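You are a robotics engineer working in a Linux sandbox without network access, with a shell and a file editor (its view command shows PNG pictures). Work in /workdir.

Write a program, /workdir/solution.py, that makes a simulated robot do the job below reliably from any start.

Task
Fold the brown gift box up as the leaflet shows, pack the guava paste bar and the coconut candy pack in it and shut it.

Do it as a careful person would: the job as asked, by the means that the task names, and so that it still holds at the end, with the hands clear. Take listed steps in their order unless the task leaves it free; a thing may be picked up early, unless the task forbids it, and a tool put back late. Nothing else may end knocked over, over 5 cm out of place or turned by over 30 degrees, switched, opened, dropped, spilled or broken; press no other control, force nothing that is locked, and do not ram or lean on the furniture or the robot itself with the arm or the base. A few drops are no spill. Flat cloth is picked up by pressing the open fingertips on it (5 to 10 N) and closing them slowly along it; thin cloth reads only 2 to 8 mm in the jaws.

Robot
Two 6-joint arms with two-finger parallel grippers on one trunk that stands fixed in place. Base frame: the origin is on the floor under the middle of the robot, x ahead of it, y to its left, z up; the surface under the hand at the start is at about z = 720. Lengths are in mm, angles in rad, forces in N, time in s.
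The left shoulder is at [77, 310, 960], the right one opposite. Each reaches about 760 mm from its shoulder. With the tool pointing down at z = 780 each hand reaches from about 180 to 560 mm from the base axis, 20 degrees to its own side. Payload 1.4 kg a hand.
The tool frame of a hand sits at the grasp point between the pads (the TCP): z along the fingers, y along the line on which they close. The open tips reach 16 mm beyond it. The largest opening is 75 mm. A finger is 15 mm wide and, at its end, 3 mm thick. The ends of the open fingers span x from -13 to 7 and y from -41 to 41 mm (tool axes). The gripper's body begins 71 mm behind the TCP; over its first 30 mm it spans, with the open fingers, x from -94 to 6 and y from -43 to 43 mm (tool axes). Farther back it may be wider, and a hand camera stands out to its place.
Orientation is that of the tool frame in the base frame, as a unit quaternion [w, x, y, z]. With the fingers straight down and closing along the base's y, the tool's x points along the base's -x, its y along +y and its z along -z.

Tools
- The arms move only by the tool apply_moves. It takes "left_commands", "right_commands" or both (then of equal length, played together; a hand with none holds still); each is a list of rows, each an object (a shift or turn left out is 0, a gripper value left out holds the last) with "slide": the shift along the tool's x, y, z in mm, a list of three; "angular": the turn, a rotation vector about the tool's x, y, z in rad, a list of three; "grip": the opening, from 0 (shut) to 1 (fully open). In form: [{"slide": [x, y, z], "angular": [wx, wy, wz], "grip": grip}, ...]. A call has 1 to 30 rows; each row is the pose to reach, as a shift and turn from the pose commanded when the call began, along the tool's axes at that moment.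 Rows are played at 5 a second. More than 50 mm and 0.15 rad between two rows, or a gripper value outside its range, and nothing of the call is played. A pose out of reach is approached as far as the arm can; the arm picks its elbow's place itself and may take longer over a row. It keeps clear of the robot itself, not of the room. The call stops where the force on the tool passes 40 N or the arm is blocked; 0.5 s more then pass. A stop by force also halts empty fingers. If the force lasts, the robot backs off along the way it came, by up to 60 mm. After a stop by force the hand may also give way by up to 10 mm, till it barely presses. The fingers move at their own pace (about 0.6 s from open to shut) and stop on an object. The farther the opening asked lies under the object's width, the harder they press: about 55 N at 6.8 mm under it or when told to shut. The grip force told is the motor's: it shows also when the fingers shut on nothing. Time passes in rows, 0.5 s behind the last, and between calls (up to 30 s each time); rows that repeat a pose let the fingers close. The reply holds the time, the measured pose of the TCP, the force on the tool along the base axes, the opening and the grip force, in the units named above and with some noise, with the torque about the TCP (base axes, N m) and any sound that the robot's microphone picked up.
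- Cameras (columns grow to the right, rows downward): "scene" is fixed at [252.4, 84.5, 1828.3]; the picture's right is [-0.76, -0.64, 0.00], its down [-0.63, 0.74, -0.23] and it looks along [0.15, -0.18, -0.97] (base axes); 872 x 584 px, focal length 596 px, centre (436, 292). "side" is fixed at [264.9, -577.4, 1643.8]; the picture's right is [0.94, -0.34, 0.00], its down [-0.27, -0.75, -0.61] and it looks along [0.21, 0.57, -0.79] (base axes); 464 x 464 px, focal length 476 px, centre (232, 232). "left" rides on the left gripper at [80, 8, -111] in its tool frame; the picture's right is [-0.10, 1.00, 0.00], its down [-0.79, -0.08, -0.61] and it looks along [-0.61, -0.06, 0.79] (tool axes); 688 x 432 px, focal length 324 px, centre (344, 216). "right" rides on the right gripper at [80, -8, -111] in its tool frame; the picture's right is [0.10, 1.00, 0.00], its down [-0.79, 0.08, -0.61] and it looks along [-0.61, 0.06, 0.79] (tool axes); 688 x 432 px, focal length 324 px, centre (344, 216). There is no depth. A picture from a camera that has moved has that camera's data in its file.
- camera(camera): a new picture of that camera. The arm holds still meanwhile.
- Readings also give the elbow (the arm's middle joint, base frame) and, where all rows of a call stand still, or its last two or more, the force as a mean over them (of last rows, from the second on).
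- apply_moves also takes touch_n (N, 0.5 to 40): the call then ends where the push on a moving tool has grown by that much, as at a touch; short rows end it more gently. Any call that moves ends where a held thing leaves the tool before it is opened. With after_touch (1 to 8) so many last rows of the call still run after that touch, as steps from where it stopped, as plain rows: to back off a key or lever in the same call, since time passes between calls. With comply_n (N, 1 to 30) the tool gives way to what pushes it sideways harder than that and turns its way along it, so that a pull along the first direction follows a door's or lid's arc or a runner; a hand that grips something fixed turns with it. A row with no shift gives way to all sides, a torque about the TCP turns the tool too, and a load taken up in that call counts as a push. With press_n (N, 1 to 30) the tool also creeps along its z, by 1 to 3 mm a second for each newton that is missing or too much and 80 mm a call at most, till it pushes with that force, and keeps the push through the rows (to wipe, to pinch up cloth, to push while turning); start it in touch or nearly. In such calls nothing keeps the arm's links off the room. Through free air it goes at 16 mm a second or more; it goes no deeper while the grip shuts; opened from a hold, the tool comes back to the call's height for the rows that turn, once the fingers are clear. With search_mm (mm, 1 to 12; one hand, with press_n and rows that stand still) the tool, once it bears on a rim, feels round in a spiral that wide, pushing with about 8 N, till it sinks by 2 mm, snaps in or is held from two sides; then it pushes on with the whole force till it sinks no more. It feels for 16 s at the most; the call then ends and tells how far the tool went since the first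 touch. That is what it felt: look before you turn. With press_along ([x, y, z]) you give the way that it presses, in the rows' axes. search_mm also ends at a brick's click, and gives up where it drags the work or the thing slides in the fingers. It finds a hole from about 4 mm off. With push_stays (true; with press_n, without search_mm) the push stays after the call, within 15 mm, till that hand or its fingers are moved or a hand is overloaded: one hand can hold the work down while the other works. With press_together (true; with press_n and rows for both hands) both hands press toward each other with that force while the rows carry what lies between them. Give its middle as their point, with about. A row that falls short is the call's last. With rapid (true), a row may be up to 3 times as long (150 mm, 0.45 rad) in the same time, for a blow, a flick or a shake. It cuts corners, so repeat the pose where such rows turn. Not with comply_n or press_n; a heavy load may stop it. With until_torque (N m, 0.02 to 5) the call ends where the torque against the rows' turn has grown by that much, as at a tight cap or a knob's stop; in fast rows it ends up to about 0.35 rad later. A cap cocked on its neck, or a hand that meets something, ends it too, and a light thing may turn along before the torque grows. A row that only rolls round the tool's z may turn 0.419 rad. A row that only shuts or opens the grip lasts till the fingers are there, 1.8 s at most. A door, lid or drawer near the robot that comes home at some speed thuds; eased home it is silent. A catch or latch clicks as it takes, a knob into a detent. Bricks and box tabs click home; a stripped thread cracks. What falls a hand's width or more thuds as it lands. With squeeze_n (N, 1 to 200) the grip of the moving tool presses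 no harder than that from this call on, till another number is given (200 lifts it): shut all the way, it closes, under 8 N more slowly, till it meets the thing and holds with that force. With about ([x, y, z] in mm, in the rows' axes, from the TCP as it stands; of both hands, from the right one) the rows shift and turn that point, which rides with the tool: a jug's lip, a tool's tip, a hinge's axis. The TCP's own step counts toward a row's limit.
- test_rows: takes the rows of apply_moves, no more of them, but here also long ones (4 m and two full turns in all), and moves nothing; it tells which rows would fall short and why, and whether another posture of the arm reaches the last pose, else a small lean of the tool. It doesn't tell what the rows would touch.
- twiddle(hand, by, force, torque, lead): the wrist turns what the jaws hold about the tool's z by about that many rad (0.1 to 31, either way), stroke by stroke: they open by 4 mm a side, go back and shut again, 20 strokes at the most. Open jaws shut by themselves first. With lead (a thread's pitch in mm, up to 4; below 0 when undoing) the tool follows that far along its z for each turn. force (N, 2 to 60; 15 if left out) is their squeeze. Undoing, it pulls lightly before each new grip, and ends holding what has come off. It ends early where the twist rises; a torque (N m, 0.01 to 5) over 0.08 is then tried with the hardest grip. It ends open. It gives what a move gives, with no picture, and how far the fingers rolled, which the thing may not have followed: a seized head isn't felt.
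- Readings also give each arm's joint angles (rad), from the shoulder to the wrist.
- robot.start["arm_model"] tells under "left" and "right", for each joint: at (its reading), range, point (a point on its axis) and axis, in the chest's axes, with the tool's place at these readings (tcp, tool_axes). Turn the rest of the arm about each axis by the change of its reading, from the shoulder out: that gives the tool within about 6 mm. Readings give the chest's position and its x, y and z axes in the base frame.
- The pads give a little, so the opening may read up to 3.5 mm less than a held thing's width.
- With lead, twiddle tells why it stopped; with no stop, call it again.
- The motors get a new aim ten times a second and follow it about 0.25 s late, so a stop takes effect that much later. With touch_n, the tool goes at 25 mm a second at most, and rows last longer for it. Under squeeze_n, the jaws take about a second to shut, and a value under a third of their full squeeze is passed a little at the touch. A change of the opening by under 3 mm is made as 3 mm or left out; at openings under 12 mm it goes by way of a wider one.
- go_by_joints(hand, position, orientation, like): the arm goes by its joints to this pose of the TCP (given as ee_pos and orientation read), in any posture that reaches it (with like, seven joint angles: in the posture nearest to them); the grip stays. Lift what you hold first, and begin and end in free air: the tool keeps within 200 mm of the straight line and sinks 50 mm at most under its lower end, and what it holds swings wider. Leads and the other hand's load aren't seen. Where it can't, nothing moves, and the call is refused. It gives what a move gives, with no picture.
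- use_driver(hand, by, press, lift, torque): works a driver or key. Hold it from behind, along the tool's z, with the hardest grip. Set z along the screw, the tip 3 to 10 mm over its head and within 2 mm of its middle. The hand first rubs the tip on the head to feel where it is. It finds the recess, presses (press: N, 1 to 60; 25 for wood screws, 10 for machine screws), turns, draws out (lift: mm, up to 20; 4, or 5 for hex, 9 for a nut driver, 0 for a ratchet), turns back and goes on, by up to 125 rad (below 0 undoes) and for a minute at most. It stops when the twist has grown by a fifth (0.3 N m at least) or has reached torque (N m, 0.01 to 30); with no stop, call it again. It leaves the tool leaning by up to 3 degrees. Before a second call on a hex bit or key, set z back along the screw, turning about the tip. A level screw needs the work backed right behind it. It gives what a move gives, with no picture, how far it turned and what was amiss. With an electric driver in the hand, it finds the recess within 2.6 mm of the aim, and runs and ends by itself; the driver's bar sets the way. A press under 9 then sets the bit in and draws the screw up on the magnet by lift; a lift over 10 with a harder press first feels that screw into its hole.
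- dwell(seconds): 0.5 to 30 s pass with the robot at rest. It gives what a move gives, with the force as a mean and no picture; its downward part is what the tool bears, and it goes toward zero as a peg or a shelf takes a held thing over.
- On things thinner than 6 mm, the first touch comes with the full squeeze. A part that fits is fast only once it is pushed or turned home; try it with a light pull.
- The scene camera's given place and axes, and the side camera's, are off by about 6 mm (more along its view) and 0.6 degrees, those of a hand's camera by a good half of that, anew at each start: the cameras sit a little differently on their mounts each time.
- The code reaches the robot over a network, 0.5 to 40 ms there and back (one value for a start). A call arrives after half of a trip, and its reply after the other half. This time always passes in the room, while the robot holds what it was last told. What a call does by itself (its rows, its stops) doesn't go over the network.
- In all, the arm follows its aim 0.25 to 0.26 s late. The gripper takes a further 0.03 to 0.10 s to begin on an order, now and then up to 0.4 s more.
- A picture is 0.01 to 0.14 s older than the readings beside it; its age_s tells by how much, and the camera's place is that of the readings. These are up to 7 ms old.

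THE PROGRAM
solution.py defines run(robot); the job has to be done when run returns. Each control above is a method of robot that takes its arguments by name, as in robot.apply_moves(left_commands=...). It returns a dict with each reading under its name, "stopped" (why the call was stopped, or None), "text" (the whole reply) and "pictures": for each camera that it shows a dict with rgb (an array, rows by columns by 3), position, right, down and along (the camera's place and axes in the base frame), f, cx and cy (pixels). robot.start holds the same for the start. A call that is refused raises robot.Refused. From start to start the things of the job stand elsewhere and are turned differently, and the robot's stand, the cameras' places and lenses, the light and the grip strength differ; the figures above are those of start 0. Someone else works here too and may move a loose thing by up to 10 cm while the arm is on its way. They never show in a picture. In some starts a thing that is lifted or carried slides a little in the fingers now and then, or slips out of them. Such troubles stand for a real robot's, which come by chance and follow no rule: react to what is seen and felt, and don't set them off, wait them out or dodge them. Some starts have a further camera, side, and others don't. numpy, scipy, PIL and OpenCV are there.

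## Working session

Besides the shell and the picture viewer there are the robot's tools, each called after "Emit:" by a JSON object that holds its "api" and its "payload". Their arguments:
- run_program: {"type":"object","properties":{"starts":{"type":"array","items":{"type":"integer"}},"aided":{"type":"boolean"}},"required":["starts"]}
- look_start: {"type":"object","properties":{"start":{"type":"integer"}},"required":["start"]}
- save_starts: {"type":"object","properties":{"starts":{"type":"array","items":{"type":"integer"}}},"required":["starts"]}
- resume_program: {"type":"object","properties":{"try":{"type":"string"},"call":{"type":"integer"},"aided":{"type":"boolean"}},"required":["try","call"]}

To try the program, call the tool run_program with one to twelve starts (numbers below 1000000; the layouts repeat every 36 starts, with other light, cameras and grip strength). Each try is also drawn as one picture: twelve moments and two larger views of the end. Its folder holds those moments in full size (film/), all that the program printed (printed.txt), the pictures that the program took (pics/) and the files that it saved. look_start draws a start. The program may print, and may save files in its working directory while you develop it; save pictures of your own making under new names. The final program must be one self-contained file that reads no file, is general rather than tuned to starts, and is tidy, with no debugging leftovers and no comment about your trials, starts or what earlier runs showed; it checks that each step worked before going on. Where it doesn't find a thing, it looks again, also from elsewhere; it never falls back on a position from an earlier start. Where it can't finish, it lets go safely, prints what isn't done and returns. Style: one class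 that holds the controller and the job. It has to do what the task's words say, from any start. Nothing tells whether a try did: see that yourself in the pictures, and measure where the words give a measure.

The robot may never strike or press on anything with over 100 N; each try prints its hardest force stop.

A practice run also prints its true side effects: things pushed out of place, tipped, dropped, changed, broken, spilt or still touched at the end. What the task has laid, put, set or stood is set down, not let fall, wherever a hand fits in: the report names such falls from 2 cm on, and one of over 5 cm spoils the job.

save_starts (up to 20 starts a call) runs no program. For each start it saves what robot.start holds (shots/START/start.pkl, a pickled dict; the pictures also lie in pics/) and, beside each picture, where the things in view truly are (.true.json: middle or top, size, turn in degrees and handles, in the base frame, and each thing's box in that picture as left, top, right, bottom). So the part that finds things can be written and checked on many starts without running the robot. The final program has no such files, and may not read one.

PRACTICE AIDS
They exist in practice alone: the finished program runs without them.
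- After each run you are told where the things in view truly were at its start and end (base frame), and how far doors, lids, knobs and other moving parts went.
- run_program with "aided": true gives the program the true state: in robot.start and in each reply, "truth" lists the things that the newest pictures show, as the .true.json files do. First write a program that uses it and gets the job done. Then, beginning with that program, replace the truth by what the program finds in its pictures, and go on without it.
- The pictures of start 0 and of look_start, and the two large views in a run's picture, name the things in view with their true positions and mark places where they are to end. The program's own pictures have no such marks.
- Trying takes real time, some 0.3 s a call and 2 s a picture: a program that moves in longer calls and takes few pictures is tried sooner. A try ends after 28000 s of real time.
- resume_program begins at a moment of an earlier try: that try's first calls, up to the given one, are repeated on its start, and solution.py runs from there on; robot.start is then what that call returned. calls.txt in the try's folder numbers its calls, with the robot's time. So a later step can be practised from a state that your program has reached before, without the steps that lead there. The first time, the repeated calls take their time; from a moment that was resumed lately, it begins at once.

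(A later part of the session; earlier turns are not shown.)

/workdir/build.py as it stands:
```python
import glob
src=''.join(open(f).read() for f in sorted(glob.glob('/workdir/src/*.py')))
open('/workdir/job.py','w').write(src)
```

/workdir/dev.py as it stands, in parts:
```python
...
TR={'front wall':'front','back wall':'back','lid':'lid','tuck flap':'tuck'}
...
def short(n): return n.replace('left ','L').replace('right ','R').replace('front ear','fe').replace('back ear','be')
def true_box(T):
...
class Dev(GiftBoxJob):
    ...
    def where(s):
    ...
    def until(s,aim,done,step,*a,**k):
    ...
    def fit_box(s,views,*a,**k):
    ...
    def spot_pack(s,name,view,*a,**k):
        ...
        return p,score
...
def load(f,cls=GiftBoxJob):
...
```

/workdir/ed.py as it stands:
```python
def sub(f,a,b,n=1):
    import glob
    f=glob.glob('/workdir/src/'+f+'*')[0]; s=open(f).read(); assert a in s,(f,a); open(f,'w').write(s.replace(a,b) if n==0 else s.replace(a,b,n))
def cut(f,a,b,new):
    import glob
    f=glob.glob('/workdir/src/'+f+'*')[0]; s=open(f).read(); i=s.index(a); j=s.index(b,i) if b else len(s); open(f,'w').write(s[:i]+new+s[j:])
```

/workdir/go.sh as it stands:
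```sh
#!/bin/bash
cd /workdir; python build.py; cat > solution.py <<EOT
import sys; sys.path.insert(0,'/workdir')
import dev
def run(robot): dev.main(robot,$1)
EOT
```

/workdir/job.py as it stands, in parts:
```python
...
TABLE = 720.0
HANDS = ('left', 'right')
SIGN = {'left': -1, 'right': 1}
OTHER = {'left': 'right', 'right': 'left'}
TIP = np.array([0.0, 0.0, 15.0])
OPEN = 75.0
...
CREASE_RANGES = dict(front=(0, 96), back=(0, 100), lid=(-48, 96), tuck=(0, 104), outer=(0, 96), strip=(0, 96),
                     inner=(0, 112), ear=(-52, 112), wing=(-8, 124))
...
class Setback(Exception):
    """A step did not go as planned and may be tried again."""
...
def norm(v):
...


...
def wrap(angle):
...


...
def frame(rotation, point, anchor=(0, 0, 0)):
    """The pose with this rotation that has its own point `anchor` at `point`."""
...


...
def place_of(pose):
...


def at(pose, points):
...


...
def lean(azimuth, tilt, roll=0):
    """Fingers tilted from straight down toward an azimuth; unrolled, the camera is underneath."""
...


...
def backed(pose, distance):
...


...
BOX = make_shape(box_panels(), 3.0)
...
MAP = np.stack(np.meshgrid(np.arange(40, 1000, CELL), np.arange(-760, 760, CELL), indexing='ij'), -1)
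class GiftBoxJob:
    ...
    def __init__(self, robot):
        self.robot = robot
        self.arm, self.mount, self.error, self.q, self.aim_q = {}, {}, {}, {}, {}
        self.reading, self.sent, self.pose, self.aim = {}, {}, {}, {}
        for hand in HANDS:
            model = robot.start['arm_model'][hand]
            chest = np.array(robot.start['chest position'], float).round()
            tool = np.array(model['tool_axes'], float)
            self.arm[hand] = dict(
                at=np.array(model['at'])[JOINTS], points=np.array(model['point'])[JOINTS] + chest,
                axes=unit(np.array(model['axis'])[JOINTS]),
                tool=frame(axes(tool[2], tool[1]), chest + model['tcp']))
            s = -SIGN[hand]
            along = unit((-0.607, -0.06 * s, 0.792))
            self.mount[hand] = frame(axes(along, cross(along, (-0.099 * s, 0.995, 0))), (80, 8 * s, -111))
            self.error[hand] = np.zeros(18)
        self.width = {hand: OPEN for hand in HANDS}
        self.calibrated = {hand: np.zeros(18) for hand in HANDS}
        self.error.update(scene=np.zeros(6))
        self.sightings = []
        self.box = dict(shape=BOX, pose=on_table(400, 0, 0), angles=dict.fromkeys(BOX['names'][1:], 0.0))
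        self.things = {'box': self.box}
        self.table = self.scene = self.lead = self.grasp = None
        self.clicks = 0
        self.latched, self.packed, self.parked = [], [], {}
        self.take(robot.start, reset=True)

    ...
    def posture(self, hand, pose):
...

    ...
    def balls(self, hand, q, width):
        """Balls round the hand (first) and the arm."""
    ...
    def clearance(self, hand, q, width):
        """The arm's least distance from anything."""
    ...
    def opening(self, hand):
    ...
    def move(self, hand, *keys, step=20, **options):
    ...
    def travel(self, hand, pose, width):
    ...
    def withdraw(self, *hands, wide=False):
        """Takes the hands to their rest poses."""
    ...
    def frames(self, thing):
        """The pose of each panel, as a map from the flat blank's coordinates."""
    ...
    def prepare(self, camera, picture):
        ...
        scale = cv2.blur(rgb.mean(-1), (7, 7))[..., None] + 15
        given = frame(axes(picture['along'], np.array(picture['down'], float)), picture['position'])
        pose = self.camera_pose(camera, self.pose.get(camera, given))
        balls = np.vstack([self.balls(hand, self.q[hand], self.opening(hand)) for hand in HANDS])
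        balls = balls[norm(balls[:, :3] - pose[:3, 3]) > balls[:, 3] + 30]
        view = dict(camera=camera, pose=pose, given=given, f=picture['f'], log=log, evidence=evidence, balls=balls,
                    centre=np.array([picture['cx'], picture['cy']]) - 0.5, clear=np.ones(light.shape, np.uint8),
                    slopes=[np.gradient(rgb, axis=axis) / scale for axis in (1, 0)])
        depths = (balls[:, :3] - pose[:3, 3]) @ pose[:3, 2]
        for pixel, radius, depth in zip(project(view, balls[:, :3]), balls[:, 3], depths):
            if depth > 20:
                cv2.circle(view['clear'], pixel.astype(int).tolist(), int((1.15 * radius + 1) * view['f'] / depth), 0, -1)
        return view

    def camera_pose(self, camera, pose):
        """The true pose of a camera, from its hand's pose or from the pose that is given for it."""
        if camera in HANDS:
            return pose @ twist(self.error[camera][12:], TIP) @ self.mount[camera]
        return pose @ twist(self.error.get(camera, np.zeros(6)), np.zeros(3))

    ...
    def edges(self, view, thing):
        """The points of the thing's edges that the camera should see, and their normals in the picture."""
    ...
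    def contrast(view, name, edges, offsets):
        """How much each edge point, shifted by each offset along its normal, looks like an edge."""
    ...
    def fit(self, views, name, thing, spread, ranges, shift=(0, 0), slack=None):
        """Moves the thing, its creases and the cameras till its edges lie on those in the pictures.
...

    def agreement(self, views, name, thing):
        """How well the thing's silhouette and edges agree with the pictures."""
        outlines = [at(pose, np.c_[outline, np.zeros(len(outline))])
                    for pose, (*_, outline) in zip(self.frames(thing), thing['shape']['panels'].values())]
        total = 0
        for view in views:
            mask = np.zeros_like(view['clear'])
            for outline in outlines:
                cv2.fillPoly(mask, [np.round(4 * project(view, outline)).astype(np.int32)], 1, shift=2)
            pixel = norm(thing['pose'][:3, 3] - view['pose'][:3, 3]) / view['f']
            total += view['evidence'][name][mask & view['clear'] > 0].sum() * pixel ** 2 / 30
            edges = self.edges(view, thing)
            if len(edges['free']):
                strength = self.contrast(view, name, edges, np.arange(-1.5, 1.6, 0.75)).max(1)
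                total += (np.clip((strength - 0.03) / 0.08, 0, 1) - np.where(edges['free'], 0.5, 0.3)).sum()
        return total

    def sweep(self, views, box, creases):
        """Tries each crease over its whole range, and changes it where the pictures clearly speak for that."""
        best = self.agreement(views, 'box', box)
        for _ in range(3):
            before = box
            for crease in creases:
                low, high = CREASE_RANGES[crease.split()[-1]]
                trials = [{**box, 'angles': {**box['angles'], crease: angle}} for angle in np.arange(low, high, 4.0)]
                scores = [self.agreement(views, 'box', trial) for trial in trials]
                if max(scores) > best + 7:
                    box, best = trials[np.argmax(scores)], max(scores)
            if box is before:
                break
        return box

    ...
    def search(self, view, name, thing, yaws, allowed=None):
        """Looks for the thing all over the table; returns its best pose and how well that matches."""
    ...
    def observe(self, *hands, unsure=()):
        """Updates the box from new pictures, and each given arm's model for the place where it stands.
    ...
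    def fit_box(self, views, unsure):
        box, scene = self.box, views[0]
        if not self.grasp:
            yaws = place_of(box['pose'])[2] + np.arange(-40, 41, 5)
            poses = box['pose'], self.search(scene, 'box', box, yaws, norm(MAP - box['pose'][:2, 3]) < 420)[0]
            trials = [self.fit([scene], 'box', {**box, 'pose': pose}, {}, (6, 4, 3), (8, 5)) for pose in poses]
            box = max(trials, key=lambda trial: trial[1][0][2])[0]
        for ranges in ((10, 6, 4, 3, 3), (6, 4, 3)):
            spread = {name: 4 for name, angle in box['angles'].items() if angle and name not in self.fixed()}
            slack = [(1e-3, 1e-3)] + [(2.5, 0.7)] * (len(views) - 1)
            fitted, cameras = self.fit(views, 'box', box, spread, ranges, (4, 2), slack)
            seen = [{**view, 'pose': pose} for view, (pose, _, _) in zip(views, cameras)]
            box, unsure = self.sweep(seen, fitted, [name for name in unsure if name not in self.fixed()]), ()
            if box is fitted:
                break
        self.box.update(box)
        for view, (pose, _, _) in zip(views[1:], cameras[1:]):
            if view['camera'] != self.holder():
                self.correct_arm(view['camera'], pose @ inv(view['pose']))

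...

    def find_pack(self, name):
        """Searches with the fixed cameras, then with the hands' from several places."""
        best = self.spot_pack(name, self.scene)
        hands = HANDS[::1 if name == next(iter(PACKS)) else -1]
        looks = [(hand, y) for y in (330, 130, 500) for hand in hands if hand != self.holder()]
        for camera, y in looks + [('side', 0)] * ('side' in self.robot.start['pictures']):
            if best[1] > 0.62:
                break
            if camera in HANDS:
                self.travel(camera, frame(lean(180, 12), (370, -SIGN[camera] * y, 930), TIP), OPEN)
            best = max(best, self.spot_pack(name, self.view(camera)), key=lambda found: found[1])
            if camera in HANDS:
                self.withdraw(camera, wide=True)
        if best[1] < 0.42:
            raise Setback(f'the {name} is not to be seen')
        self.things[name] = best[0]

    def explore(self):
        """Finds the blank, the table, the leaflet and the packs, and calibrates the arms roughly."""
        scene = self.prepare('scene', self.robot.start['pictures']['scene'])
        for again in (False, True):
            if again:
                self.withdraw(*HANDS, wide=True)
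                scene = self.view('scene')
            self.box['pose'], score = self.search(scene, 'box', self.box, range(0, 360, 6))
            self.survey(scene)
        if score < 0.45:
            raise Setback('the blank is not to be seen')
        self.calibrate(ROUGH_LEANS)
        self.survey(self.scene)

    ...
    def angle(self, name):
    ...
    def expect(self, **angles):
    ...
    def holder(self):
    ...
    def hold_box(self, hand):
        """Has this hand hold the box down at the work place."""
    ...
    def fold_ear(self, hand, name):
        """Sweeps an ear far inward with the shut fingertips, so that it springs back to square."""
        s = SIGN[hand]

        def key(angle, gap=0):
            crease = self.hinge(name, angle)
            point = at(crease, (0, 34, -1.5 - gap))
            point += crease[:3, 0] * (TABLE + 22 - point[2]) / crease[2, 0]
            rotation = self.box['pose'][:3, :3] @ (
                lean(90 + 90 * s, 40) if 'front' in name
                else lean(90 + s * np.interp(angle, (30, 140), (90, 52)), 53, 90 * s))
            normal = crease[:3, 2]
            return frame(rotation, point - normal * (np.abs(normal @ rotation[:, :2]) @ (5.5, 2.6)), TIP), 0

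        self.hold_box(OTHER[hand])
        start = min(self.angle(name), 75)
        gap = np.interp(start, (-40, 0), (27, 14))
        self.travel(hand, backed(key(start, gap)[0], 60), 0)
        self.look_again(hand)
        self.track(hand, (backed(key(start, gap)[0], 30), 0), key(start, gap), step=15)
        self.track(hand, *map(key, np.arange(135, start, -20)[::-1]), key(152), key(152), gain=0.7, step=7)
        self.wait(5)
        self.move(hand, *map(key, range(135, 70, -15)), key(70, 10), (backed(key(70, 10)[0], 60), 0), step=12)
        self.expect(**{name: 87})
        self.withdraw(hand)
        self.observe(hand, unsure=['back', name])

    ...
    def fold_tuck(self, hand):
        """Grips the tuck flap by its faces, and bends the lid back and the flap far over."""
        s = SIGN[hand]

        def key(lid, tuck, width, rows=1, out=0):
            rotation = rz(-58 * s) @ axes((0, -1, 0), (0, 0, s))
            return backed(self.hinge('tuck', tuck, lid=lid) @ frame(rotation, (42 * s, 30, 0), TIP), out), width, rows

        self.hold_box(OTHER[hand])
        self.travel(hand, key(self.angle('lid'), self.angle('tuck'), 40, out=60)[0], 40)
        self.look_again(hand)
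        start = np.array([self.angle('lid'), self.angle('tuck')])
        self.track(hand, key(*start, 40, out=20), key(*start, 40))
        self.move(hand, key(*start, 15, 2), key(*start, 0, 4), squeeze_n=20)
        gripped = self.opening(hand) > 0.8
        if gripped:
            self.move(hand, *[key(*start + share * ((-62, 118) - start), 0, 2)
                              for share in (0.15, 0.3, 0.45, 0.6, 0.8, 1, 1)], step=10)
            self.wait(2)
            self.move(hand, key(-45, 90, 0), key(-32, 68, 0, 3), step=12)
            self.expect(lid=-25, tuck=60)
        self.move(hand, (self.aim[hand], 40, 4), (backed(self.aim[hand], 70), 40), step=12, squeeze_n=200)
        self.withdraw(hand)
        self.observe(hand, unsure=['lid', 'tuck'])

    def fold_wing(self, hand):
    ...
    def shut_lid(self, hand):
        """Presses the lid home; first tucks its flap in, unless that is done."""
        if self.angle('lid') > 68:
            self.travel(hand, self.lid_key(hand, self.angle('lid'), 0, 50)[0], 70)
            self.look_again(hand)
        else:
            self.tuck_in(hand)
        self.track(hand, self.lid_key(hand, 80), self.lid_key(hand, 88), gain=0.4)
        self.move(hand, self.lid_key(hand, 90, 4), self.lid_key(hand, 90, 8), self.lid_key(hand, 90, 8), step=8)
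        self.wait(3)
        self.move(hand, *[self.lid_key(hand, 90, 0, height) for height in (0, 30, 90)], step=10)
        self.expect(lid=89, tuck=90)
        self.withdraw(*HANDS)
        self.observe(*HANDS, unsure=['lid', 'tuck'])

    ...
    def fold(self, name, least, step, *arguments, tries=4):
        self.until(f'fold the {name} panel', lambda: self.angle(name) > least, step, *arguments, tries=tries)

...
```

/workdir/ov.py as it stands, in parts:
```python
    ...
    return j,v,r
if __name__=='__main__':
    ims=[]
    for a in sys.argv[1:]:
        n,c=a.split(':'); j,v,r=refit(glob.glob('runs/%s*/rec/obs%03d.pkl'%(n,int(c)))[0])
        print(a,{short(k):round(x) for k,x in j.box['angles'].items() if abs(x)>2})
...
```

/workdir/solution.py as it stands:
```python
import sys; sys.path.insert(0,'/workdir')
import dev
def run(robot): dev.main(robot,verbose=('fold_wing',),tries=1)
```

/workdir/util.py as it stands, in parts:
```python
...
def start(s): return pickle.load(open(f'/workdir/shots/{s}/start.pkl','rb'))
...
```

View /workdir/v/ov.png

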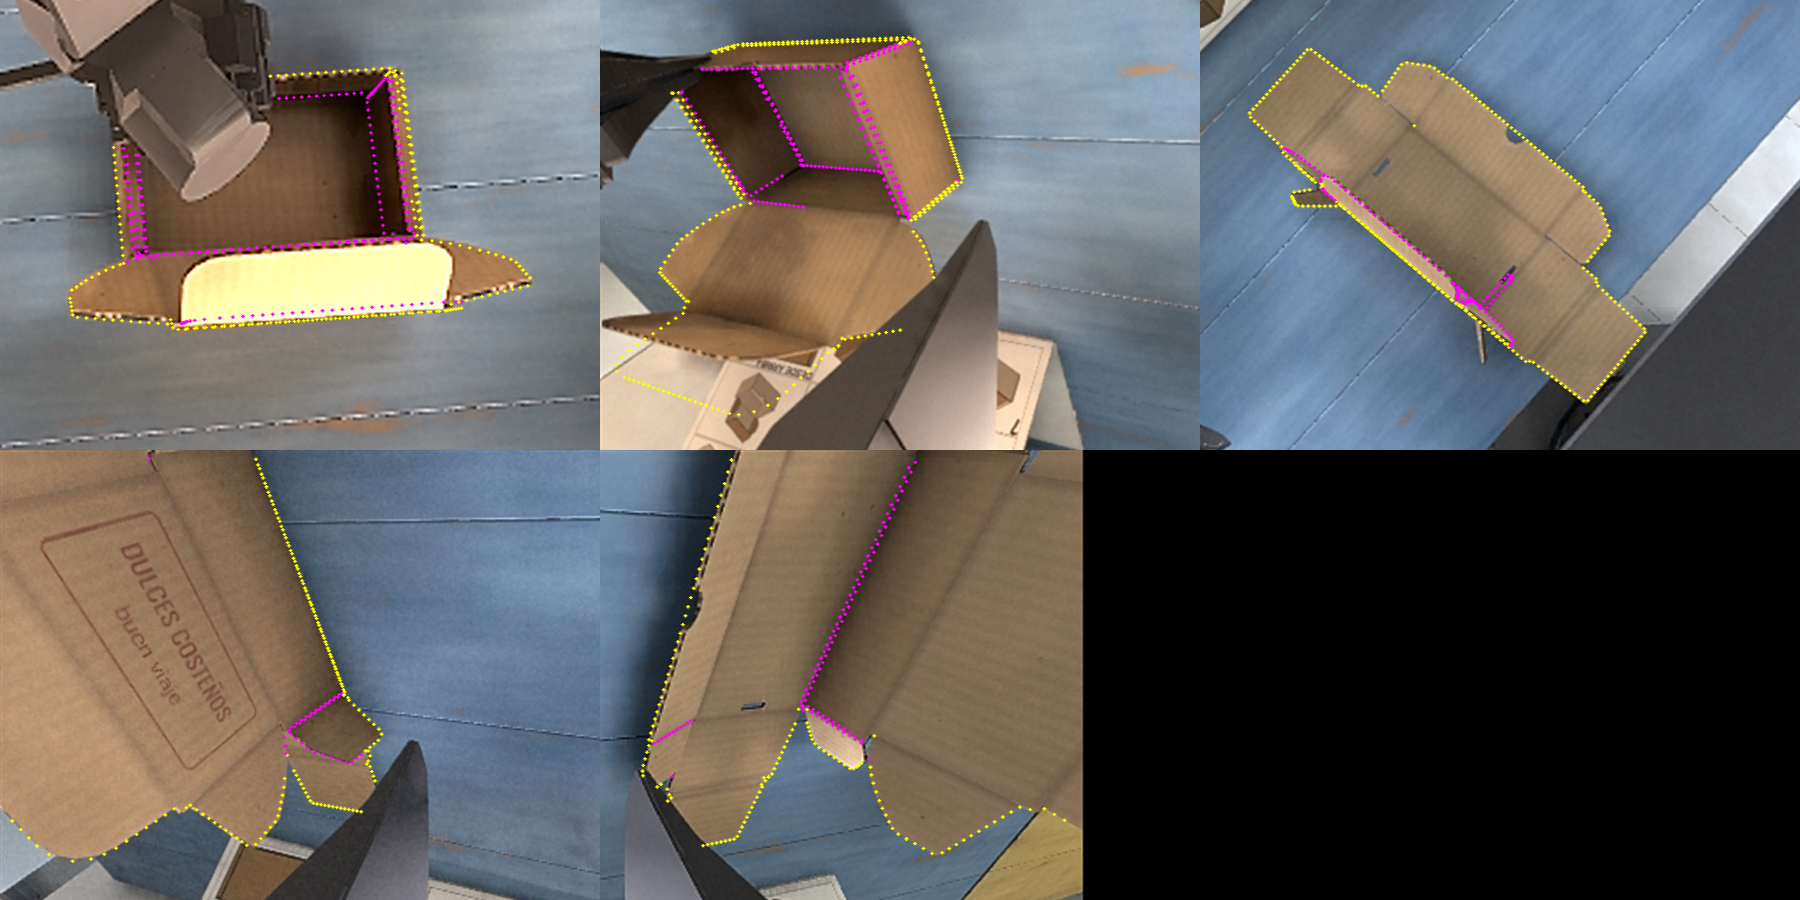

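```bash
cd /workdir && cat > e.py <<'EOF'
from ed import *
sub('c','''        depths = (balls[:, :3] - pose[:3, 3]) @ pose[:3, 2]
''','''        view['silhouette'] = np.where(self.against_table(view), evidence['box'], np.minimum(evidence['box'], 0))
        depths = (balls[:, :3] - pose[:3, 3]) @ pose[:3, 2]
''')
sub('c','''    def camera_pose(self, camera, pose):''','''    def against_table(self, view):
        """The pixels whose background is the table, and not the leaflet or the room with their card-like colours."""
        if not self.table:
            return True
        pose, pixels = view['pose'], np.dstack(np.indices(view['clear'].shape)[::-1])
        rays = ((pixels - view['centre']) / view['f']) @ pose[:3, :2].T + pose[:3, 2]
        x, y = (pose[k, 3] + rays[..., k] * (pose[2, 3] - TABLE) / np.maximum(-rays[..., 2], 1e-3) for k in (0, 1))
        return (x < self.table['leaflet'][0] - 8) & (y > self.table['sides'][0]) & (y < self.table['sides'][1])

    def camera_pose(self, camera, pose):''')
sub('c',"total += view['evidence'][name][mask & view['clear'] > 0].sum() * pixel ** 2 / 30","total += view['silhouette'][mask & view['clear'] > 0].sum() * pixel ** 2 / 30")
sub('c','''    def agreement(self, views, name, thing):
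        """How well the thing's silhouette and edges agree with the pictures."""
        outlines = [at(pose, np.c_[outline, np.zeros(len(outline))])
                    for pose, (*_, outline) in zip(self.frames(thing), thing['shape']['panels'].values())]''','''    def agreement(self, views, box):
        """How well the box's silhouette and edges agree with the pictures."""
        outlines = [at(pose, np.c_[outline, np.zeros(len(outline))])
                    for pose, (*_, outline) in zip(self.frames(box), BOX['panels'].values())]''')
sub('c',"pixel = norm(thing['pose'][:3, 3] - view['pose'][:3, 3]) / view['f']","pixel = norm(box['pose'][:3, 3] - view['pose'][:3, 3]) / view['f']")
sub('c',"""            edges = self.edges(view, thing)
            if len(edges['free']):
                strength = self.contrast(view, name, edges,""","""            edges = self.edges(view, box)
            if len(edges['free']):
                strength = self.contrast(view, 'box', edges,""")
sub('c',"best = self.agreement(views, 'box', box)","best = self.agreement(views, box)")
sub('c',"[self.agreement(views, 'box', trial) for","[self.agreement(views, trial) for")
sub('c','''                low, high = CREASE_RANGES[crease.split()[-1]]
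''','''                low, high = CREASE_RANGES[crease.split()[-1]]
                high = high if crease in self.begun else 13
''')
sub('c','''"""Tries each crease over its whole range, and''','''"""Tries each crease over the range where it can be, and''')
sub('a',"        self.latched, self.packed, self.parked = [], [], {}","        self.begun, self.latched, self.packed, self.parked = set(), [], [], {}")
sub('h','''        self.until(f'fold the {name} panel',''','''        self.begun.add(name)
        self.until(f'fold the {name} panel',''')
sub('f','''        self.hold_box(OTHER[hand])
        clicks = self.clicks
''','''        self.hold_box(OTHER[hand])
        self.begun.update(creases)
        clicks = self.clicks
''')
sub('f','''        if self.angle('lid') > 68:
''','''        self.begun.add('lid')
        if self.angle('lid') > 68:
''')
sub('d','''            poses = box['pose'], self.search(scene, 'box', box, yaws, norm(MAP - box['pose'][:2, 3]) < 420)[0]
            trials = [self.fit([scene], 'box', {**box, 'pose': pose}, {}, (6, 4, 3), (8, 5)) for pose in poses]
            box = max(trials, key=lambda trial: trial[1][0][2])[0]
''','''            near = (norm(MAP - box['pose'][:2, 3]) < 420) & (MAP[..., 0] < self.table['leaflet'][0] - 8)
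            (box, [(*_, support)]), (elsewhere, [(*_, rival)]) = (
                self.fit([scene], 'box', {**box, 'pose': pose}, {}, (6, 4, 3), (8, 5))
                for pose in (box['pose'], self.search(scene, 'box', box, yaws, near)[0]))
            box = elsewhere if rival > support + 8 else box
''')
cut('d','    def find_pack(self, name):','    def explore(self):','''    def find_pack(self, name):
        """Searches with the fixed cameras, with the hands out of their way, then with the hands' own cameras."""
        hands = [hand for hand in HANDS if hand != self.holder()]

        def views():
            for wide in (True, False):
                self.withdraw(*hands, wide=wide)
                yield from (self.view(camera) for camera in ('scene', 'side') if camera in self.robot.start['pictures'])
            for hand in hands:
                for x, y in itertools.product((340, 470), (170, 400)):
                    pose = frame(lean(0, 0), (x, -SIGN[hand] * y, TABLE + 170), TIP)
                    q, margin = self.posture(hand, pose)
                    if margin > 0.05 and self.clearance(hand, q, OPEN) > 20:
                        self.travel(hand, pose, OPEN)
                        yield self.view(hand)
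                self.withdraw(hand)

        found, best = None, 0.42
        for view in views():
            pack, score = self.spot_pack(name, view)
            if score > best:
                found, best = pack, score
            if best > 0.62:
                break
        self.withdraw(*hands)
        if not found:
            raise Setback(f'the {name} is not to be seen')
        self.things[name] = found

''')
sub('f','''        gripped = self.opening(hand) > 0.8
        if gripped:
''','''        if self.opening(hand) > 0.8:
''')
sub('f','''            self.expect(lid=-25, tuck=60)
        self.move(hand, (self.aim[hand], 40, 4), (backed(self.aim[hand], 70), 40), step=12, squeeze_n=200)
        self.withdraw(hand)
        self.observe(hand, unsure=['lid', 'tuck'])''','''            self.expect(lid=-25, tuck=60)
        unsure = ['lid'] if self.opening(hand) > 0.8 else ['lid', 'tuck']
        self.move(hand, (self.aim[hand], 40, 4), (backed(self.aim[hand], 70), 40), step=12, squeeze_n=200)
        self.withdraw(hand)
        self.observe(hand, unsure=unsure)''')
EOF
python e.py && python build.py && sed -i "s/^NEW={}/NEW=dict(begun=set(BOX['names'])-{'lid'})/" dev.py && cat > t.py <<'EOF'
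from dev import *
from multiprocessing import Pool
def one(f):
    j,v,r=load(f)
    if 'box' not in r['T']: return
    B,A=true_box(r['T']); allA={TR[n]:t['now'] for n,t in r['T'].items() if n in TR}
    j.begun={k for k,x in allA.items() if x>13}|{k for k,x in j.box['angles'].items() if x>13}
    j.fit_box(v,*r['args']); e=place_of(j.box['pose'])-place_of(B); e[2]=wrap(e[2])
    bad={short(k):(round(x),round(j.angle(k)-x)) for k,x in A.items() if abs(j.angle(k)-x)>9 and not any(w in k for w in ('strip','inner'))}
    if bad or norm(e[:2])>20 or abs(e[2])>3: return f[5:].replace('/rec/obs',':')[:-4],r['where'],e.round(),bad
if __name__=='__main__':
    fs=[f for f in sorted(glob.glob(sys.argv[1]+'/rec/obs*.pkl')) if int(f[-7:-4])>100]
    print(len(fs))
    for o in Pool(2).imap(one,fs,8):
        if o: print(*o)
EOF
grep -n "^def load" -A2 dev.py; sed -i 's/j.__dict__.update(r\[.state.\]); return j/j.__dict__.update({**copy.deepcopy(NEW),**r["state"]}); return j/' dev.py; time python t.py 'runs/083_*' 2>&1 | cut -c1-150 | head -50
```

```text
147:def load(f,cls=GiftBoxJob):
148-    r=pickle.load(open(f,'rb')); j=cls.__new__(cls); j.__dict__.update(r['state']); return j,[j.prepare(*p) for p in r['pics']],r
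0 card [0.61 0.05 4.69] blue [-0.22 -0.18 -0.14] [0.03 4.51] g [ 0.84 -0.27  4.39] c [-0.26  0.3   4.08] None None
1 card [0.59 0.04 4.98] blue [-0.23 -0.18 -0.14] [0.   4.98] g [ 0.98 -0.36  4.67] c [-0.17  0.18  4.73] None None
2 card [0.59 0.04 4.76] blue [-0.23 -0.19 -0.14] [0.01 4.7 ] g [ 0.78 -0.24  4.67] c [-0.1   0.2   4.72] None None
3 card [0.51 0.05 5.03] blue [-0.28 -0.24 -0.2 ] [0.02 5.01] g [ 0.35 -0.13  5.26] c [-0.18  0.18  5.01] None None
4 card [0.49 0.04 5.05] blue [-0.29 -0.25 -0.22] [0.01 5.  ] g [ 0.65 -0.23  4.93] c [-0.32  0.22  4.8 ] None None
5 card [0.6  0.05 4.78] blue [-0.26 -0.22 -0.18] [0.02 4.89] g [ 0.55 -0.14  4.6 ] c [-0.14  0.16  4.57] None None
6 card [0.54 0.04 4.88] blue [-0.3  -0.25 -0.19] [0.01 4.9 ] g [ 0.17 -0.05  4.86] c [-0.3   0.17  4.83] None None
7 card [0.63 0.05 4.88] blue [-0.18 -0.15 -0.13] [0.01 4.93] g [ 0.82 -0.22  4.63] c [ 0.2 -0.   4. ] None None
8 card [0.5  0.03 5.06] blue [-0.33 -0.27 -0.21] [-0.    4.99] g [ 0.11 -0.04  4.12] c [-0.35  0.23  4.91] None None
9 card [0.47 0.05 5.1 ] blue [-0.35 -0.3  -0.25] [0.02 5.13] g [ 0.54 -0.17  5.03] c [-0.38  0.25  5.04] None None
10 card [0.53 0.05 5.12] blue [-0.28 -0.25 -0.22] [0.02 5.03] g [ 0.76 -0.26  4.53] c [-0.33  0.25  4.96] None None
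11 card [0.5  0.06 5.22] blue [-0.28 -0.24 -0.21] [0.03 5.13] g [ 0.85 -0.27  4.9 ] c [-0.48  0.36  4.85] None None
12 card [0.65 0.06 4.97] blue [-0.18 -0.15 -0.13] [0.03 4.97] g [ 0.22 -0.    4.55] c [-0.14  0.23  4.96] None None
13 card [0.52 0.04 5.03] blue [-0.31 -0.25 -0.21] [0.02 4.98] g [ 0.56 -0.17  4.77] c [-0.32  0.25  5.02] None None
14 card [0.55 0.04 4.75] blue [-0.26 -0.22 -0.18] [0.02 4.65] g [ 0.81 -0.26  4.53] c [-0.27  0.3   4.42] None None
15 card [0.46 0.04 4.87] blue [-0.36 -0.26 -0.21] [0.02 4.66] g [ 0.06 -0.02  4.99] c [-0.13  0.13  5.23] None None
16 card [0.54 0.07 5.01] blue [-0.26 -0.23 -0.2 ] [0.04 4.92] g [ 0.08 -0.01  5.48] c [-0.16  0.16  4.81] None None
17 card [0.62 0.04 5.08] blue [-0.21 -0.15 -0.13] [0.   4.93] g [ 0.92 -0.27  4.67] c [-0.18  0.25  5.  ] None None
18 card [0.54 0.04 5.18] blue [-0.24 -0.2  -0.17] [0.01 5.12] g [ 0.75 -0.25  4.97] c [-0.38  0.28  4.87] None None
19 card [0.49 0.02 5.2 ] blue [-0.27 -0.23 -0.19] [-0.01  4.91] g [ 0.63 -0.23  4.76] c [-0.08  0.12  4.82] None None
20 card [0.52 0.06 4.98] blue [-0.3  -0.25 -0.19] [0.03 4.85] g [0.18 0.01 5.01] c [-0.2   0.18  4.59] None None
21 card [0.6  0.03 4.75] blue [-0.24 -0.2  -0.16] [-0.    4.73] g [ 0.58 -0.21  5.  ] c [-0.18  0.21  4.58] None None
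22 card [0.53 0.03 4.78] blue [-0.31 -0.27 -0.22] [0.   4.68] g [ 0.17 -0.04  3.74] c [-0.28  0.24  4.23] None None
23 card [0.45 0.03 4.81] blue [-0.37 -0.32 -0.27] [0.01 4.89] g [ 0.45 -0.18  4.94] c [-0.28  0.17  5.  ] None None
24 card [0.48 0.03 4.85] blue [-0.31 -0.25 -0.21] [0.   4.72] g [ 0.61 -0.25  4.91] c [-0.15  0.11  5.07] None None
25 card [0.48 0.05 4.67] blue [-0.36 -0.33 -0.28] [0.02 4.52] g [ 0.89 -0.31  4.35] c [-0.39  0.29  4.39] None None
26 card [0.53 0.06 5.3 ] blue [-0.23 -0.19 -0.15] [0.03 5.26] g [ 0.81 -0.23  4.98] c [-0.31  0.29  4.99] None None
27 card [0.62 0.04 5.  ] blue [-0.27 -0.22 -0.17] [0.01 4.78] g [ 0.48 -0.1   5.11] c [-0.16  0.17  5.24] None None
28 card [0.42 0.01 5.16] blue [-0.37 -0.33 -0.28] [-0.02  5.24] g [ 0.11 -0.05  5.27] c [-0.41  0.19  5.26] None None
29 card [0.63 0.07 4.95] blue [-0.23 -0.19 -0.16] [0.03 4.95] g [ 0.22 -0.02  5.21] c [-0.16  0.24  5.01] None None
30 card [0.58 0.01 4.72] blue [-0.24 -0.22 -0.19] [-0.02  4.77] g [0.   0.   5.57] c [-0.16  0.2   4.6 ] None None
31 card [0.61 0.04 4.9 ] blue [-0.19 -0.16 -0.13] [0.   4.84] g [ 0.87 -0.34  4.45] c [-0.18  0.24  4.49] None None
32 card [0.6  0.07 5.01] blue [-0.2  -0.16 -0.13] [0.04 4.98] g [ 0.71 -0.22  4.9 ] c [-0.08  0.19  5.09] None None
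33 card [0.56 0.03 4.79] blue [-0.29 -0.24 -0.18] [0.01 4.78] g [ 0.77 -0.26  4.63] c [-0.31  0.29  4.61] None None
34 card [0.51 0.04 4.53] blue [-0.33 -0.28 -0.23] [0.01 4.61] g [ 0.21 -0.08  4.29] c [-0.3   0.21  4.39] None None
35 card [0.53 0.03 5.18] blue [-0.23 -0.2  -0.17] [0.   5.17] g [ 0.48 -0.18  5.05] c [-0.31  0.21  5.01] None NoneTraceback (most recent call last):
  File "/workdir/e.py", line 37, in <module>
    sub('a',"        self.latched, self.packed, self.parked = [], [], {}","        self.begun, self.latched, self.packed, self.parked = set(), [], [], {}")
    ~~~^^^^^^^^^^^^^^^^^^^^^^^^^^^^^^^^^^^^^^^^^^^^^^^^^^^^^^^^^^^^^^^^^^^^^^^^^^^^^^^^^^^^^^^^^^^^^^^^^^^^^^^^^^^^^^^^^^^^^^^^^^^^^^^^^^^^^^^^^^^^^^^^^^^^
  File "/workdir/ed.py", line 3, in sub
    f=glob.glob('/workdir/src/'+f+'*')[0]; s=open(f).read(); assert a in s,(f,a); open(f,'w').write(s.replace(a,b) if n==0 else s.replace(a,b,n))
                                                                    ^^^^^^
AssertionError: ('/workdir/src/a_head.py', '        self.latched, self.packed, self.parked = [], [], {}')

real	0m0.437s
user	0m0.561s
sys	0m0.049s
```

```bash
cd /workdir && (echo "from ed import *"; sed -n '37,$p' e.py | sed "1s/sub('a'/sub('b'/") > e2.py && python e2.py && python build.py && sed -i "s/^NEW={}/NEW=dict(begun=set(BOX['names'])-{'lid'})/" dev.py; cat > refit.py <<'EOF'
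from dev import *
from multiprocessing import Pool
def one(f):
    j,v,r=load(f)
    if 'box' not in r['T']: return
    B,A=true_box(r['T']); allA={TR[n]:t['now'] for n,t in r['T'].items() if n in TR}
    if 'begun' not in r['state']: j.begun={k for k,x in allA.items() if x>13}|{k for k,x in j.box['angles'].items() if x>13}
    j.fit_box(v,*r['args']); e=place_of(j.box['pose'])-place_of(B); e[2]=wrap(e[2])
    bad={short(k):(round(x),round(j.angle(k)-x)) for k,x in A.items() if abs(j.angle(k)-x)>9 and not any(w in k for w in ('strip','inner'))}
    if bad or norm(e[:2])>20 or abs(e[2])>3: return f[5:].replace('/rec/obs',':')[:-4],r['where'],e.round(),bad
if __name__=='__main__':
    fs=[f for f in sorted(glob.glob(sys.argv[1]+'/rec/obs*.pkl')) if int(f[-7:-4])>100]
    print(len(fs))
    for o in Pool(2).imap(one,fs,8):
        if o: print(*o)
EOF
time OMP_NUM_THREADS=1 OPENBLAS_NUM_THREADS=1 python refit.py 'runs/083_*' 2>&1 | cut -c1-150 | grep -v "start41:[234]" | head -50; df -h /workdir | tail -1
```

```text
555
083_start44:213 raise_back [ 3. -1.  0.] {'Rbe': (-40, 17)}
083_start44:228 fold_ear/hold_box/release_box [4. 0. 0.] {'Rbe': (-40, 15)}
083_start48:566 recover/back_off [ 323. -192.   -3.] {'Lwing': (96, -96), 'Rwing': (99, 10)}
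083_start48:582 recover/back_off [ 324. -192.   -2.] {'Lwing': (96, -96), 'Rwing': (99, 10)}
083_start51:417 fold_tuck/look_again [-7. -3. -0.] {'tuck': (62, -36)}
083_start51:427 fold_tuck/look_again [-8. -3. -0.] {'tuck': (62, -41)}
/dev/vda        252G   12G   71G  14% /
real	2m6.252s
user	4m2.673s
sys	0m4.923s
```

```bash
cd /workdir && ./go.sh "" && python dryrun.py 3 2>&1 | tail -3
```

```text
  weight = min(10, 68 / norm((self.pushing(hand, pose, 0.5 * heading - (0, 0, 1)) - pose)[:3, 3]))
== 3 The box is folded, packed and shut.
right [386.   8. 180.] 425 calls 401 sim 742 pics 135 cpu 6 +++++ +++++ g[410. 410.   0.] c[ 410. -485.    0.] S S -+++++++ -+++++++
```

Emit:
{"api": "run_program", "payload": {"starts": [39,56,58,59,61,63,64,66,68,69,70,71], "aided": true}}

```text
start 39: the program ran to its end; ended at 853 s after 577 calls; force stops 0; side effects: none; picture: runs/086_start39/film.png
truly, at the start (base frame, mm): brown gift box middle [431.0, -105.0, 721.0], turned 98.0 degrees; guava paste bar middle [402.0, 275.0, 730.0], turned -21.0 degrees; brown gift box inside top [427.0, -105.0, 723.0], turned 98.0 degrees; coconut candy pack middle [406.0, -370.0, 729.0], turned 132.0 degrees; brown gift box right lid wing middle [254.0, -29.0, 721.0], turned to 0.0 degrees (shut 90.0, open 0.0); brown gift box right back ear middle [335.0, -10.0, 721.0], turned to 0.0 degrees (shut 90.0, open 0.0); brown gift box right inner wall middle [404.0, 82.0, 721.0], turned to -0.0 degrees (shut 90.0, open 0.0); brown gift box right wall top middle [409.0, 49.0, 721.0], turned to -0.0 degrees (shut 90.0, open 0.0); brown gift box right outer wall middle [414.0, 14.0, 721.0], turned to -0.0 degrees (shut 90.0, open 0.0); brown gift box lid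 middle [268.0, -128.0, 721.0], turned to -0.0 degrees (shut 90.0, open 0.0); brown gift box back wall middle [349.0, -116.0, 721.0], turned to -0.0 degrees (shut 90.0, open 0.0); brown gift box tuck flap middle [191.0, -139.0, 721.0], turned to -0.0 degrees (shut 90.0, open 0.0); brown gift box right front ear middle [496.0, 14.0, 721.0], turned to -0.0 degrees (shut 90.0, open 0.0); brown gift box left lid wing middle [282.0, -227.0, 721.0], turned to 0.0 degrees (shut 90.0, open 0.0); brown gift box front wall middle [513.0, -93.0, 721.0], turned to 0.0 degrees (shut 90.0, open 0.0); brown gift box left back ear middle [365.0, -223.0, 721.0], turned to 0.0 degrees (shut 90.0, open 0.0)
truly, at the end (base frame, mm): brown gift box middle [430.0, -3.0, 721.0], turned -91.0 degrees; guava paste bar middle [435.0, -5.0, 733.0], turned -91.0 degrees; brown gift box inside top [434.0, -3.0, 723.0], turned -91.0 degrees; coconut candy pack middle [437.0, -2.0, 752.0], turned -90.0 degrees; brown gift box right wall top middle [429.0, -88.0, 784.0], turned to 94.6 degrees (shut 90.0, open 0.0); brown gift box left wall top middle [432.0, 83.0, 784.0], turned to 94.5 degrees (shut 90.0, open 0.0); brown gift box right outer wall middle [429.0, -91.0, 753.0], turned to 89.6 degrees (shut 90.0, open 0.0); brown gift box right front ear middle [400.0, -87.0, 752.0], turned to 89.4 degrees (shut 90.0, open 0.0); brown gift box left front ear middle [403.0, 83.0, 752.0], turned to 89.4 degrees (shut 90.0, open 0.0); brown gift box right inner wall middle [429.0, -84.0, 753.0], turned to 84.7 degrees (shut 90.0, open 0.0); brown gift box left outer wall middle [432.0, 86.0, 753.0], turned to 89.6 degrees (shut 90.0, open 0.0); brown gift box right lid wing middle [430.0, -77.0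, 759.0], turned to 96.9 degrees (shut 90.0, open 0.0); brown gift box right back ear middle [457.0, -88.0, 751.0], turned to 89.5 degrees (shut 90.0, open 0.0); brown gift box left inner wall middle [432.0, 79.0, 753.0], turned to 84.9 degrees (shut 90.0, open 0.0); brown gift box left lid wing middle [433.0, 71.0, 759.0], turned to 97.3 degrees (shut 90.0, open 0.0); brown gift box left back ear middle [460.0, 82.0, 751.0], turned to 89.5 degrees (shut 90.0, open 0.0)
truly, parts that move: brown gift box right lid wing turns from 90 (shut) to 0 (open) degrees: 0 at the start, -1.5 to 168.9 on the way, 96.9 at the end; brown gift box right back ear turns from 90 (shut) to 0 (open) degrees: 0 at the start, -71.5 to 149.2 on the way, 89.5 at the end; brown gift box right inner wall turns from 90 (shut) to 0 (open) degrees: -0 at the start, -0 to 109.5 on the way, 84.7 at the end; brown gift box right wall top turns from 90 (shut) to 0 (open) degrees: -0 at the start, -0 to 99.4 on the way, 94.6 at the end; brown gift box right outer wall turns from 90 (shut) to 0 (open) degrees: -0 at the start, -0 to 90.4 on the way, 89.6 at the end; brown gift box lid turns from 90 (shut) to 0 (open) degrees: -0 at the start, -51.5 to 91.5 on the way, 91.4 at the end; brown gift box back wall turns from 90 (shut) to 0 (open) degrees: -0 at the start, -0 to 159.1 on the way, 90.9 at the end; brown gift box tuck flap turns from 90 (shut) to 0 (open) degrees: -0 at the start, -0 to 115.7 on the way, 88.1 at the end
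The box is folded, packed and shut.

start 56: the program ran to its end; ended at 854 s after 574 calls; force stops 0; side effects: none; picture: runs/086_start56/film.png
truly, at the start (base frame, mm): brown gift box middle [288.0, -16.0, 721.0], turned -101.0 degrees; guava paste bar middle [381.0, 323.0, 730.0], turned -3.0 degrees; brown gift box inside top [292.0, -16.0, 723.0], turned -101.0 degrees; coconut candy pack middle [345.0, -253.0, 729.0], turned -159.0 degrees; brown gift box right back ear middle [348.0, -137.0, 721.0], turned to 0.0 degrees (shut 90.0, open 0.0); brown gift box right lid wing middle [431.0, -145.0, 721.0], turned to 0.0 degrees (shut 90.0, open 0.0); brown gift box right outer wall middle [266.0, -134.0, 721.0], turned to -0.0 degrees (shut 90.0, open 0.0); brown gift box right wall top middle [259.0, -168.0, 721.0], turned to -0.0 degrees (shut 90.0, open 0.0); brown gift box right inner wall middle [253.0, -201.0, 721.0], turned to -0.0 degrees (shut 90.0, open 0.0); brown gift box back wall middle [370.0, -31.0, 721.0], turned to -0.0 degrees (shut 90.0, open 0.0); brown gift box lid middle [450.0, -47.0, 721.0], turned to -0.0 degrees (shut 90.0, open 0.0); brown gift box left wall top middle [318.0, 136.0, 721.0], turned to -0.0 degrees (shut 90.0, open 0.0); brown gift box left outer wall middle [311.0, 102.0, 721.0], turned to -0.0 degrees (shut 90.0, open 0.0); brown gift box left inner wall middle [324.0, 170.0, 721.0], turned to -0.0 degrees (shut 90.0, open 0.0); brown gift box left front ear middle [229.0, 105.0, 721.0], turned to -0.0 degrees (shut 90.0, open 0.0); brown gift box left back ear middle [389.0, 75.0, 721.0], turned to 0.0 degrees (shut 90.0, open 0.0)
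truly, at the end (base frame, mm): brown gift box middle [425.0, -5.0, 721.0], turned -91.0 degrees; guava paste bar middle [429.0, -10.0, 733.0], turned -91.0 degrees; brown gift box inside top [429.0, -5.0, 723.0], turned -91.0 degrees; coconut candy pack middle [431.0, -3.0, 752.0], turned -91.0 degrees; brown gift box left wall top middle [426.0, 80.0, 784.0], turned to 94.8 degrees (shut 90.0, open 0.0); brown gift box right wall top middle [424.0, -90.0, 784.0], turned to 94.6 degrees (shut 90.0, open 0.0); brown gift box left outer wall middle [426.0, 83.0, 753.0], turned to 89.6 degrees (shut 90.0, open 0.0); brown gift box left front ear middle [397.0, 80.0, 752.0], turned to 89.4 degrees (shut 90.0, open 0.0); brown gift box right outer wall middle [424.0, -94.0, 753.0], turned to 89.6 degrees (shut 90.0, open 0.0); brown gift box right front ear middle [395.0, -90.0, 752.0], turned to 89.4 degrees (shut 90.0, open 0.0); brown gift box left inner wall middle [426.0, 76.0, 753.0], turned to 84.5 degrees (shut 90.0, open 0.0); brown gift box right inner wall middle [424.0, -87.0, 753.0], turned to 84.7 degrees (shut 90.0, open 0.0); brown gift box left lid wing middle [427.0, 70.0, 759.0], turned to 94.6 degrees (shut 90.0, open 0.0); brown gift box right lid wing middle [426.0, -80.0, 759.0], turned to 95.4 degrees (shut 90.0, open 0.0); brown gift box left back ear middle [454.0, 80.0, 751.0], turned to 89.5 degrees (shut 90.0, open 0.0); brown gift box right back ear middle [453.0, -91.0, 751.0], turned to 89.5 degrees (shut 90.0, open 0.0)
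truly, parts that move: brown gift box right back ear turns from 90 (shut) to 0 (open) degrees: 0 at the start, -73.5 to 147.3 on the way, 89.5 at the end; brown gift box right lid wing turns from 90 (shut) to 0 (open) degrees: 0 at the start, -1.2 to 167.1 on the way, 95.4 at the end; brown gift box right outer wall turns from 90 (shut) to 0 (open) degrees: -0 at the start, -0 to 90.4 on the way, 89.6 at the end; brown gift box right wall top turns from 90 (shut) to 0 (open) degrees: -0 at the start, -0 to 99.5 on the way, 94.6 at the end; brown gift box right inner wall turns from 90 (shut) to 0 (open) degrees: -0 at the start, -0 to 109.4 on the way, 84.7 at the end; brown gift box back wall turns from 90 (shut) to 0 (open) degrees: -0 at the start, -0 to 159.7 on the way, 91.2 at the end; brown gift box lid turns from 90 (shut) to 0 (open) degrees: -0 at the start, -52.2 to 91.5 on the way, 91.4 at the end; brown gift box left wall top turns from 90 (shut) to 0 (open) degrees: -0 at the start, -0 to 99.4 on the way, 94.8 at the end
The box is folded, packed and shut.

start 58: the program ran to its end; ended at 868 s after 574 calls; force stops 0; side effects: none; picture: runs/086_start58/film.png
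truly, at the start (base frame, mm): brown gift box middle [533.0, -57.0, 721.0], turned 128.0 degrees; guava paste bar middle [433.0, 207.0, 730.0], turned 117.0 degrees; brown gift box inside top [530.0, -59.0, 723.0], turned 128.0 degrees; coconut candy pack middle [408.0, -343.0, 729.0], turned -72.0 degrees; brown gift box tuck flap middle [342.0, -205.0, 721.0], turned to -0.0 degrees (shut 90.0, open 0.0); brown gift box lid middle [403.0, -157.0, 721.0], turned to -0.0 degrees (shut 90.0, open 0.0); brown gift box right lid wing middle [342.0, -78.0, 721.0], turned to 0.0 degrees (shut 90.0, open 0.0); brown gift box left lid wing middle [464.0, -237.0, 721.0], turned to 0.0 degrees (shut 90.0, open 0.0); brown gift box back wall middle [467.0, -108.0, 721.0], turned to -0.0 degrees (shut 90.0, open 0.0); brown gift box right back ear middle [403.0, -22.0, 721.0], turned to 0.0 degrees (shut 90.0, open 0.0); brown gift box left back ear middle [534.0, -192.0, 721.0], turned to 0.0 degrees (shut 90.0, open 0.0); brown gift box right outer wall middle [460.0, 38.0, 721.0], turned to -0.0 degrees (shut 90.0, open 0.0); brown gift box right wall top middle [438.0, 66.0, 721.0], turned to -0.0 degrees (shut 90.0, open 0.0); brown gift box left outer wall middle [606.0, -152.0, 721.0], turned to -0.0 degrees (shut 90.0, open 0.0); brown gift box right inner wall middle [417.0, 92.0, 721.0], turned to -0.0 degrees (shut 90.0, open 0.0); brown gift box left wall top middle [628.0, -179.0, 721.0], turned to -0.0 degrees (shut 90.0, open 0.0)
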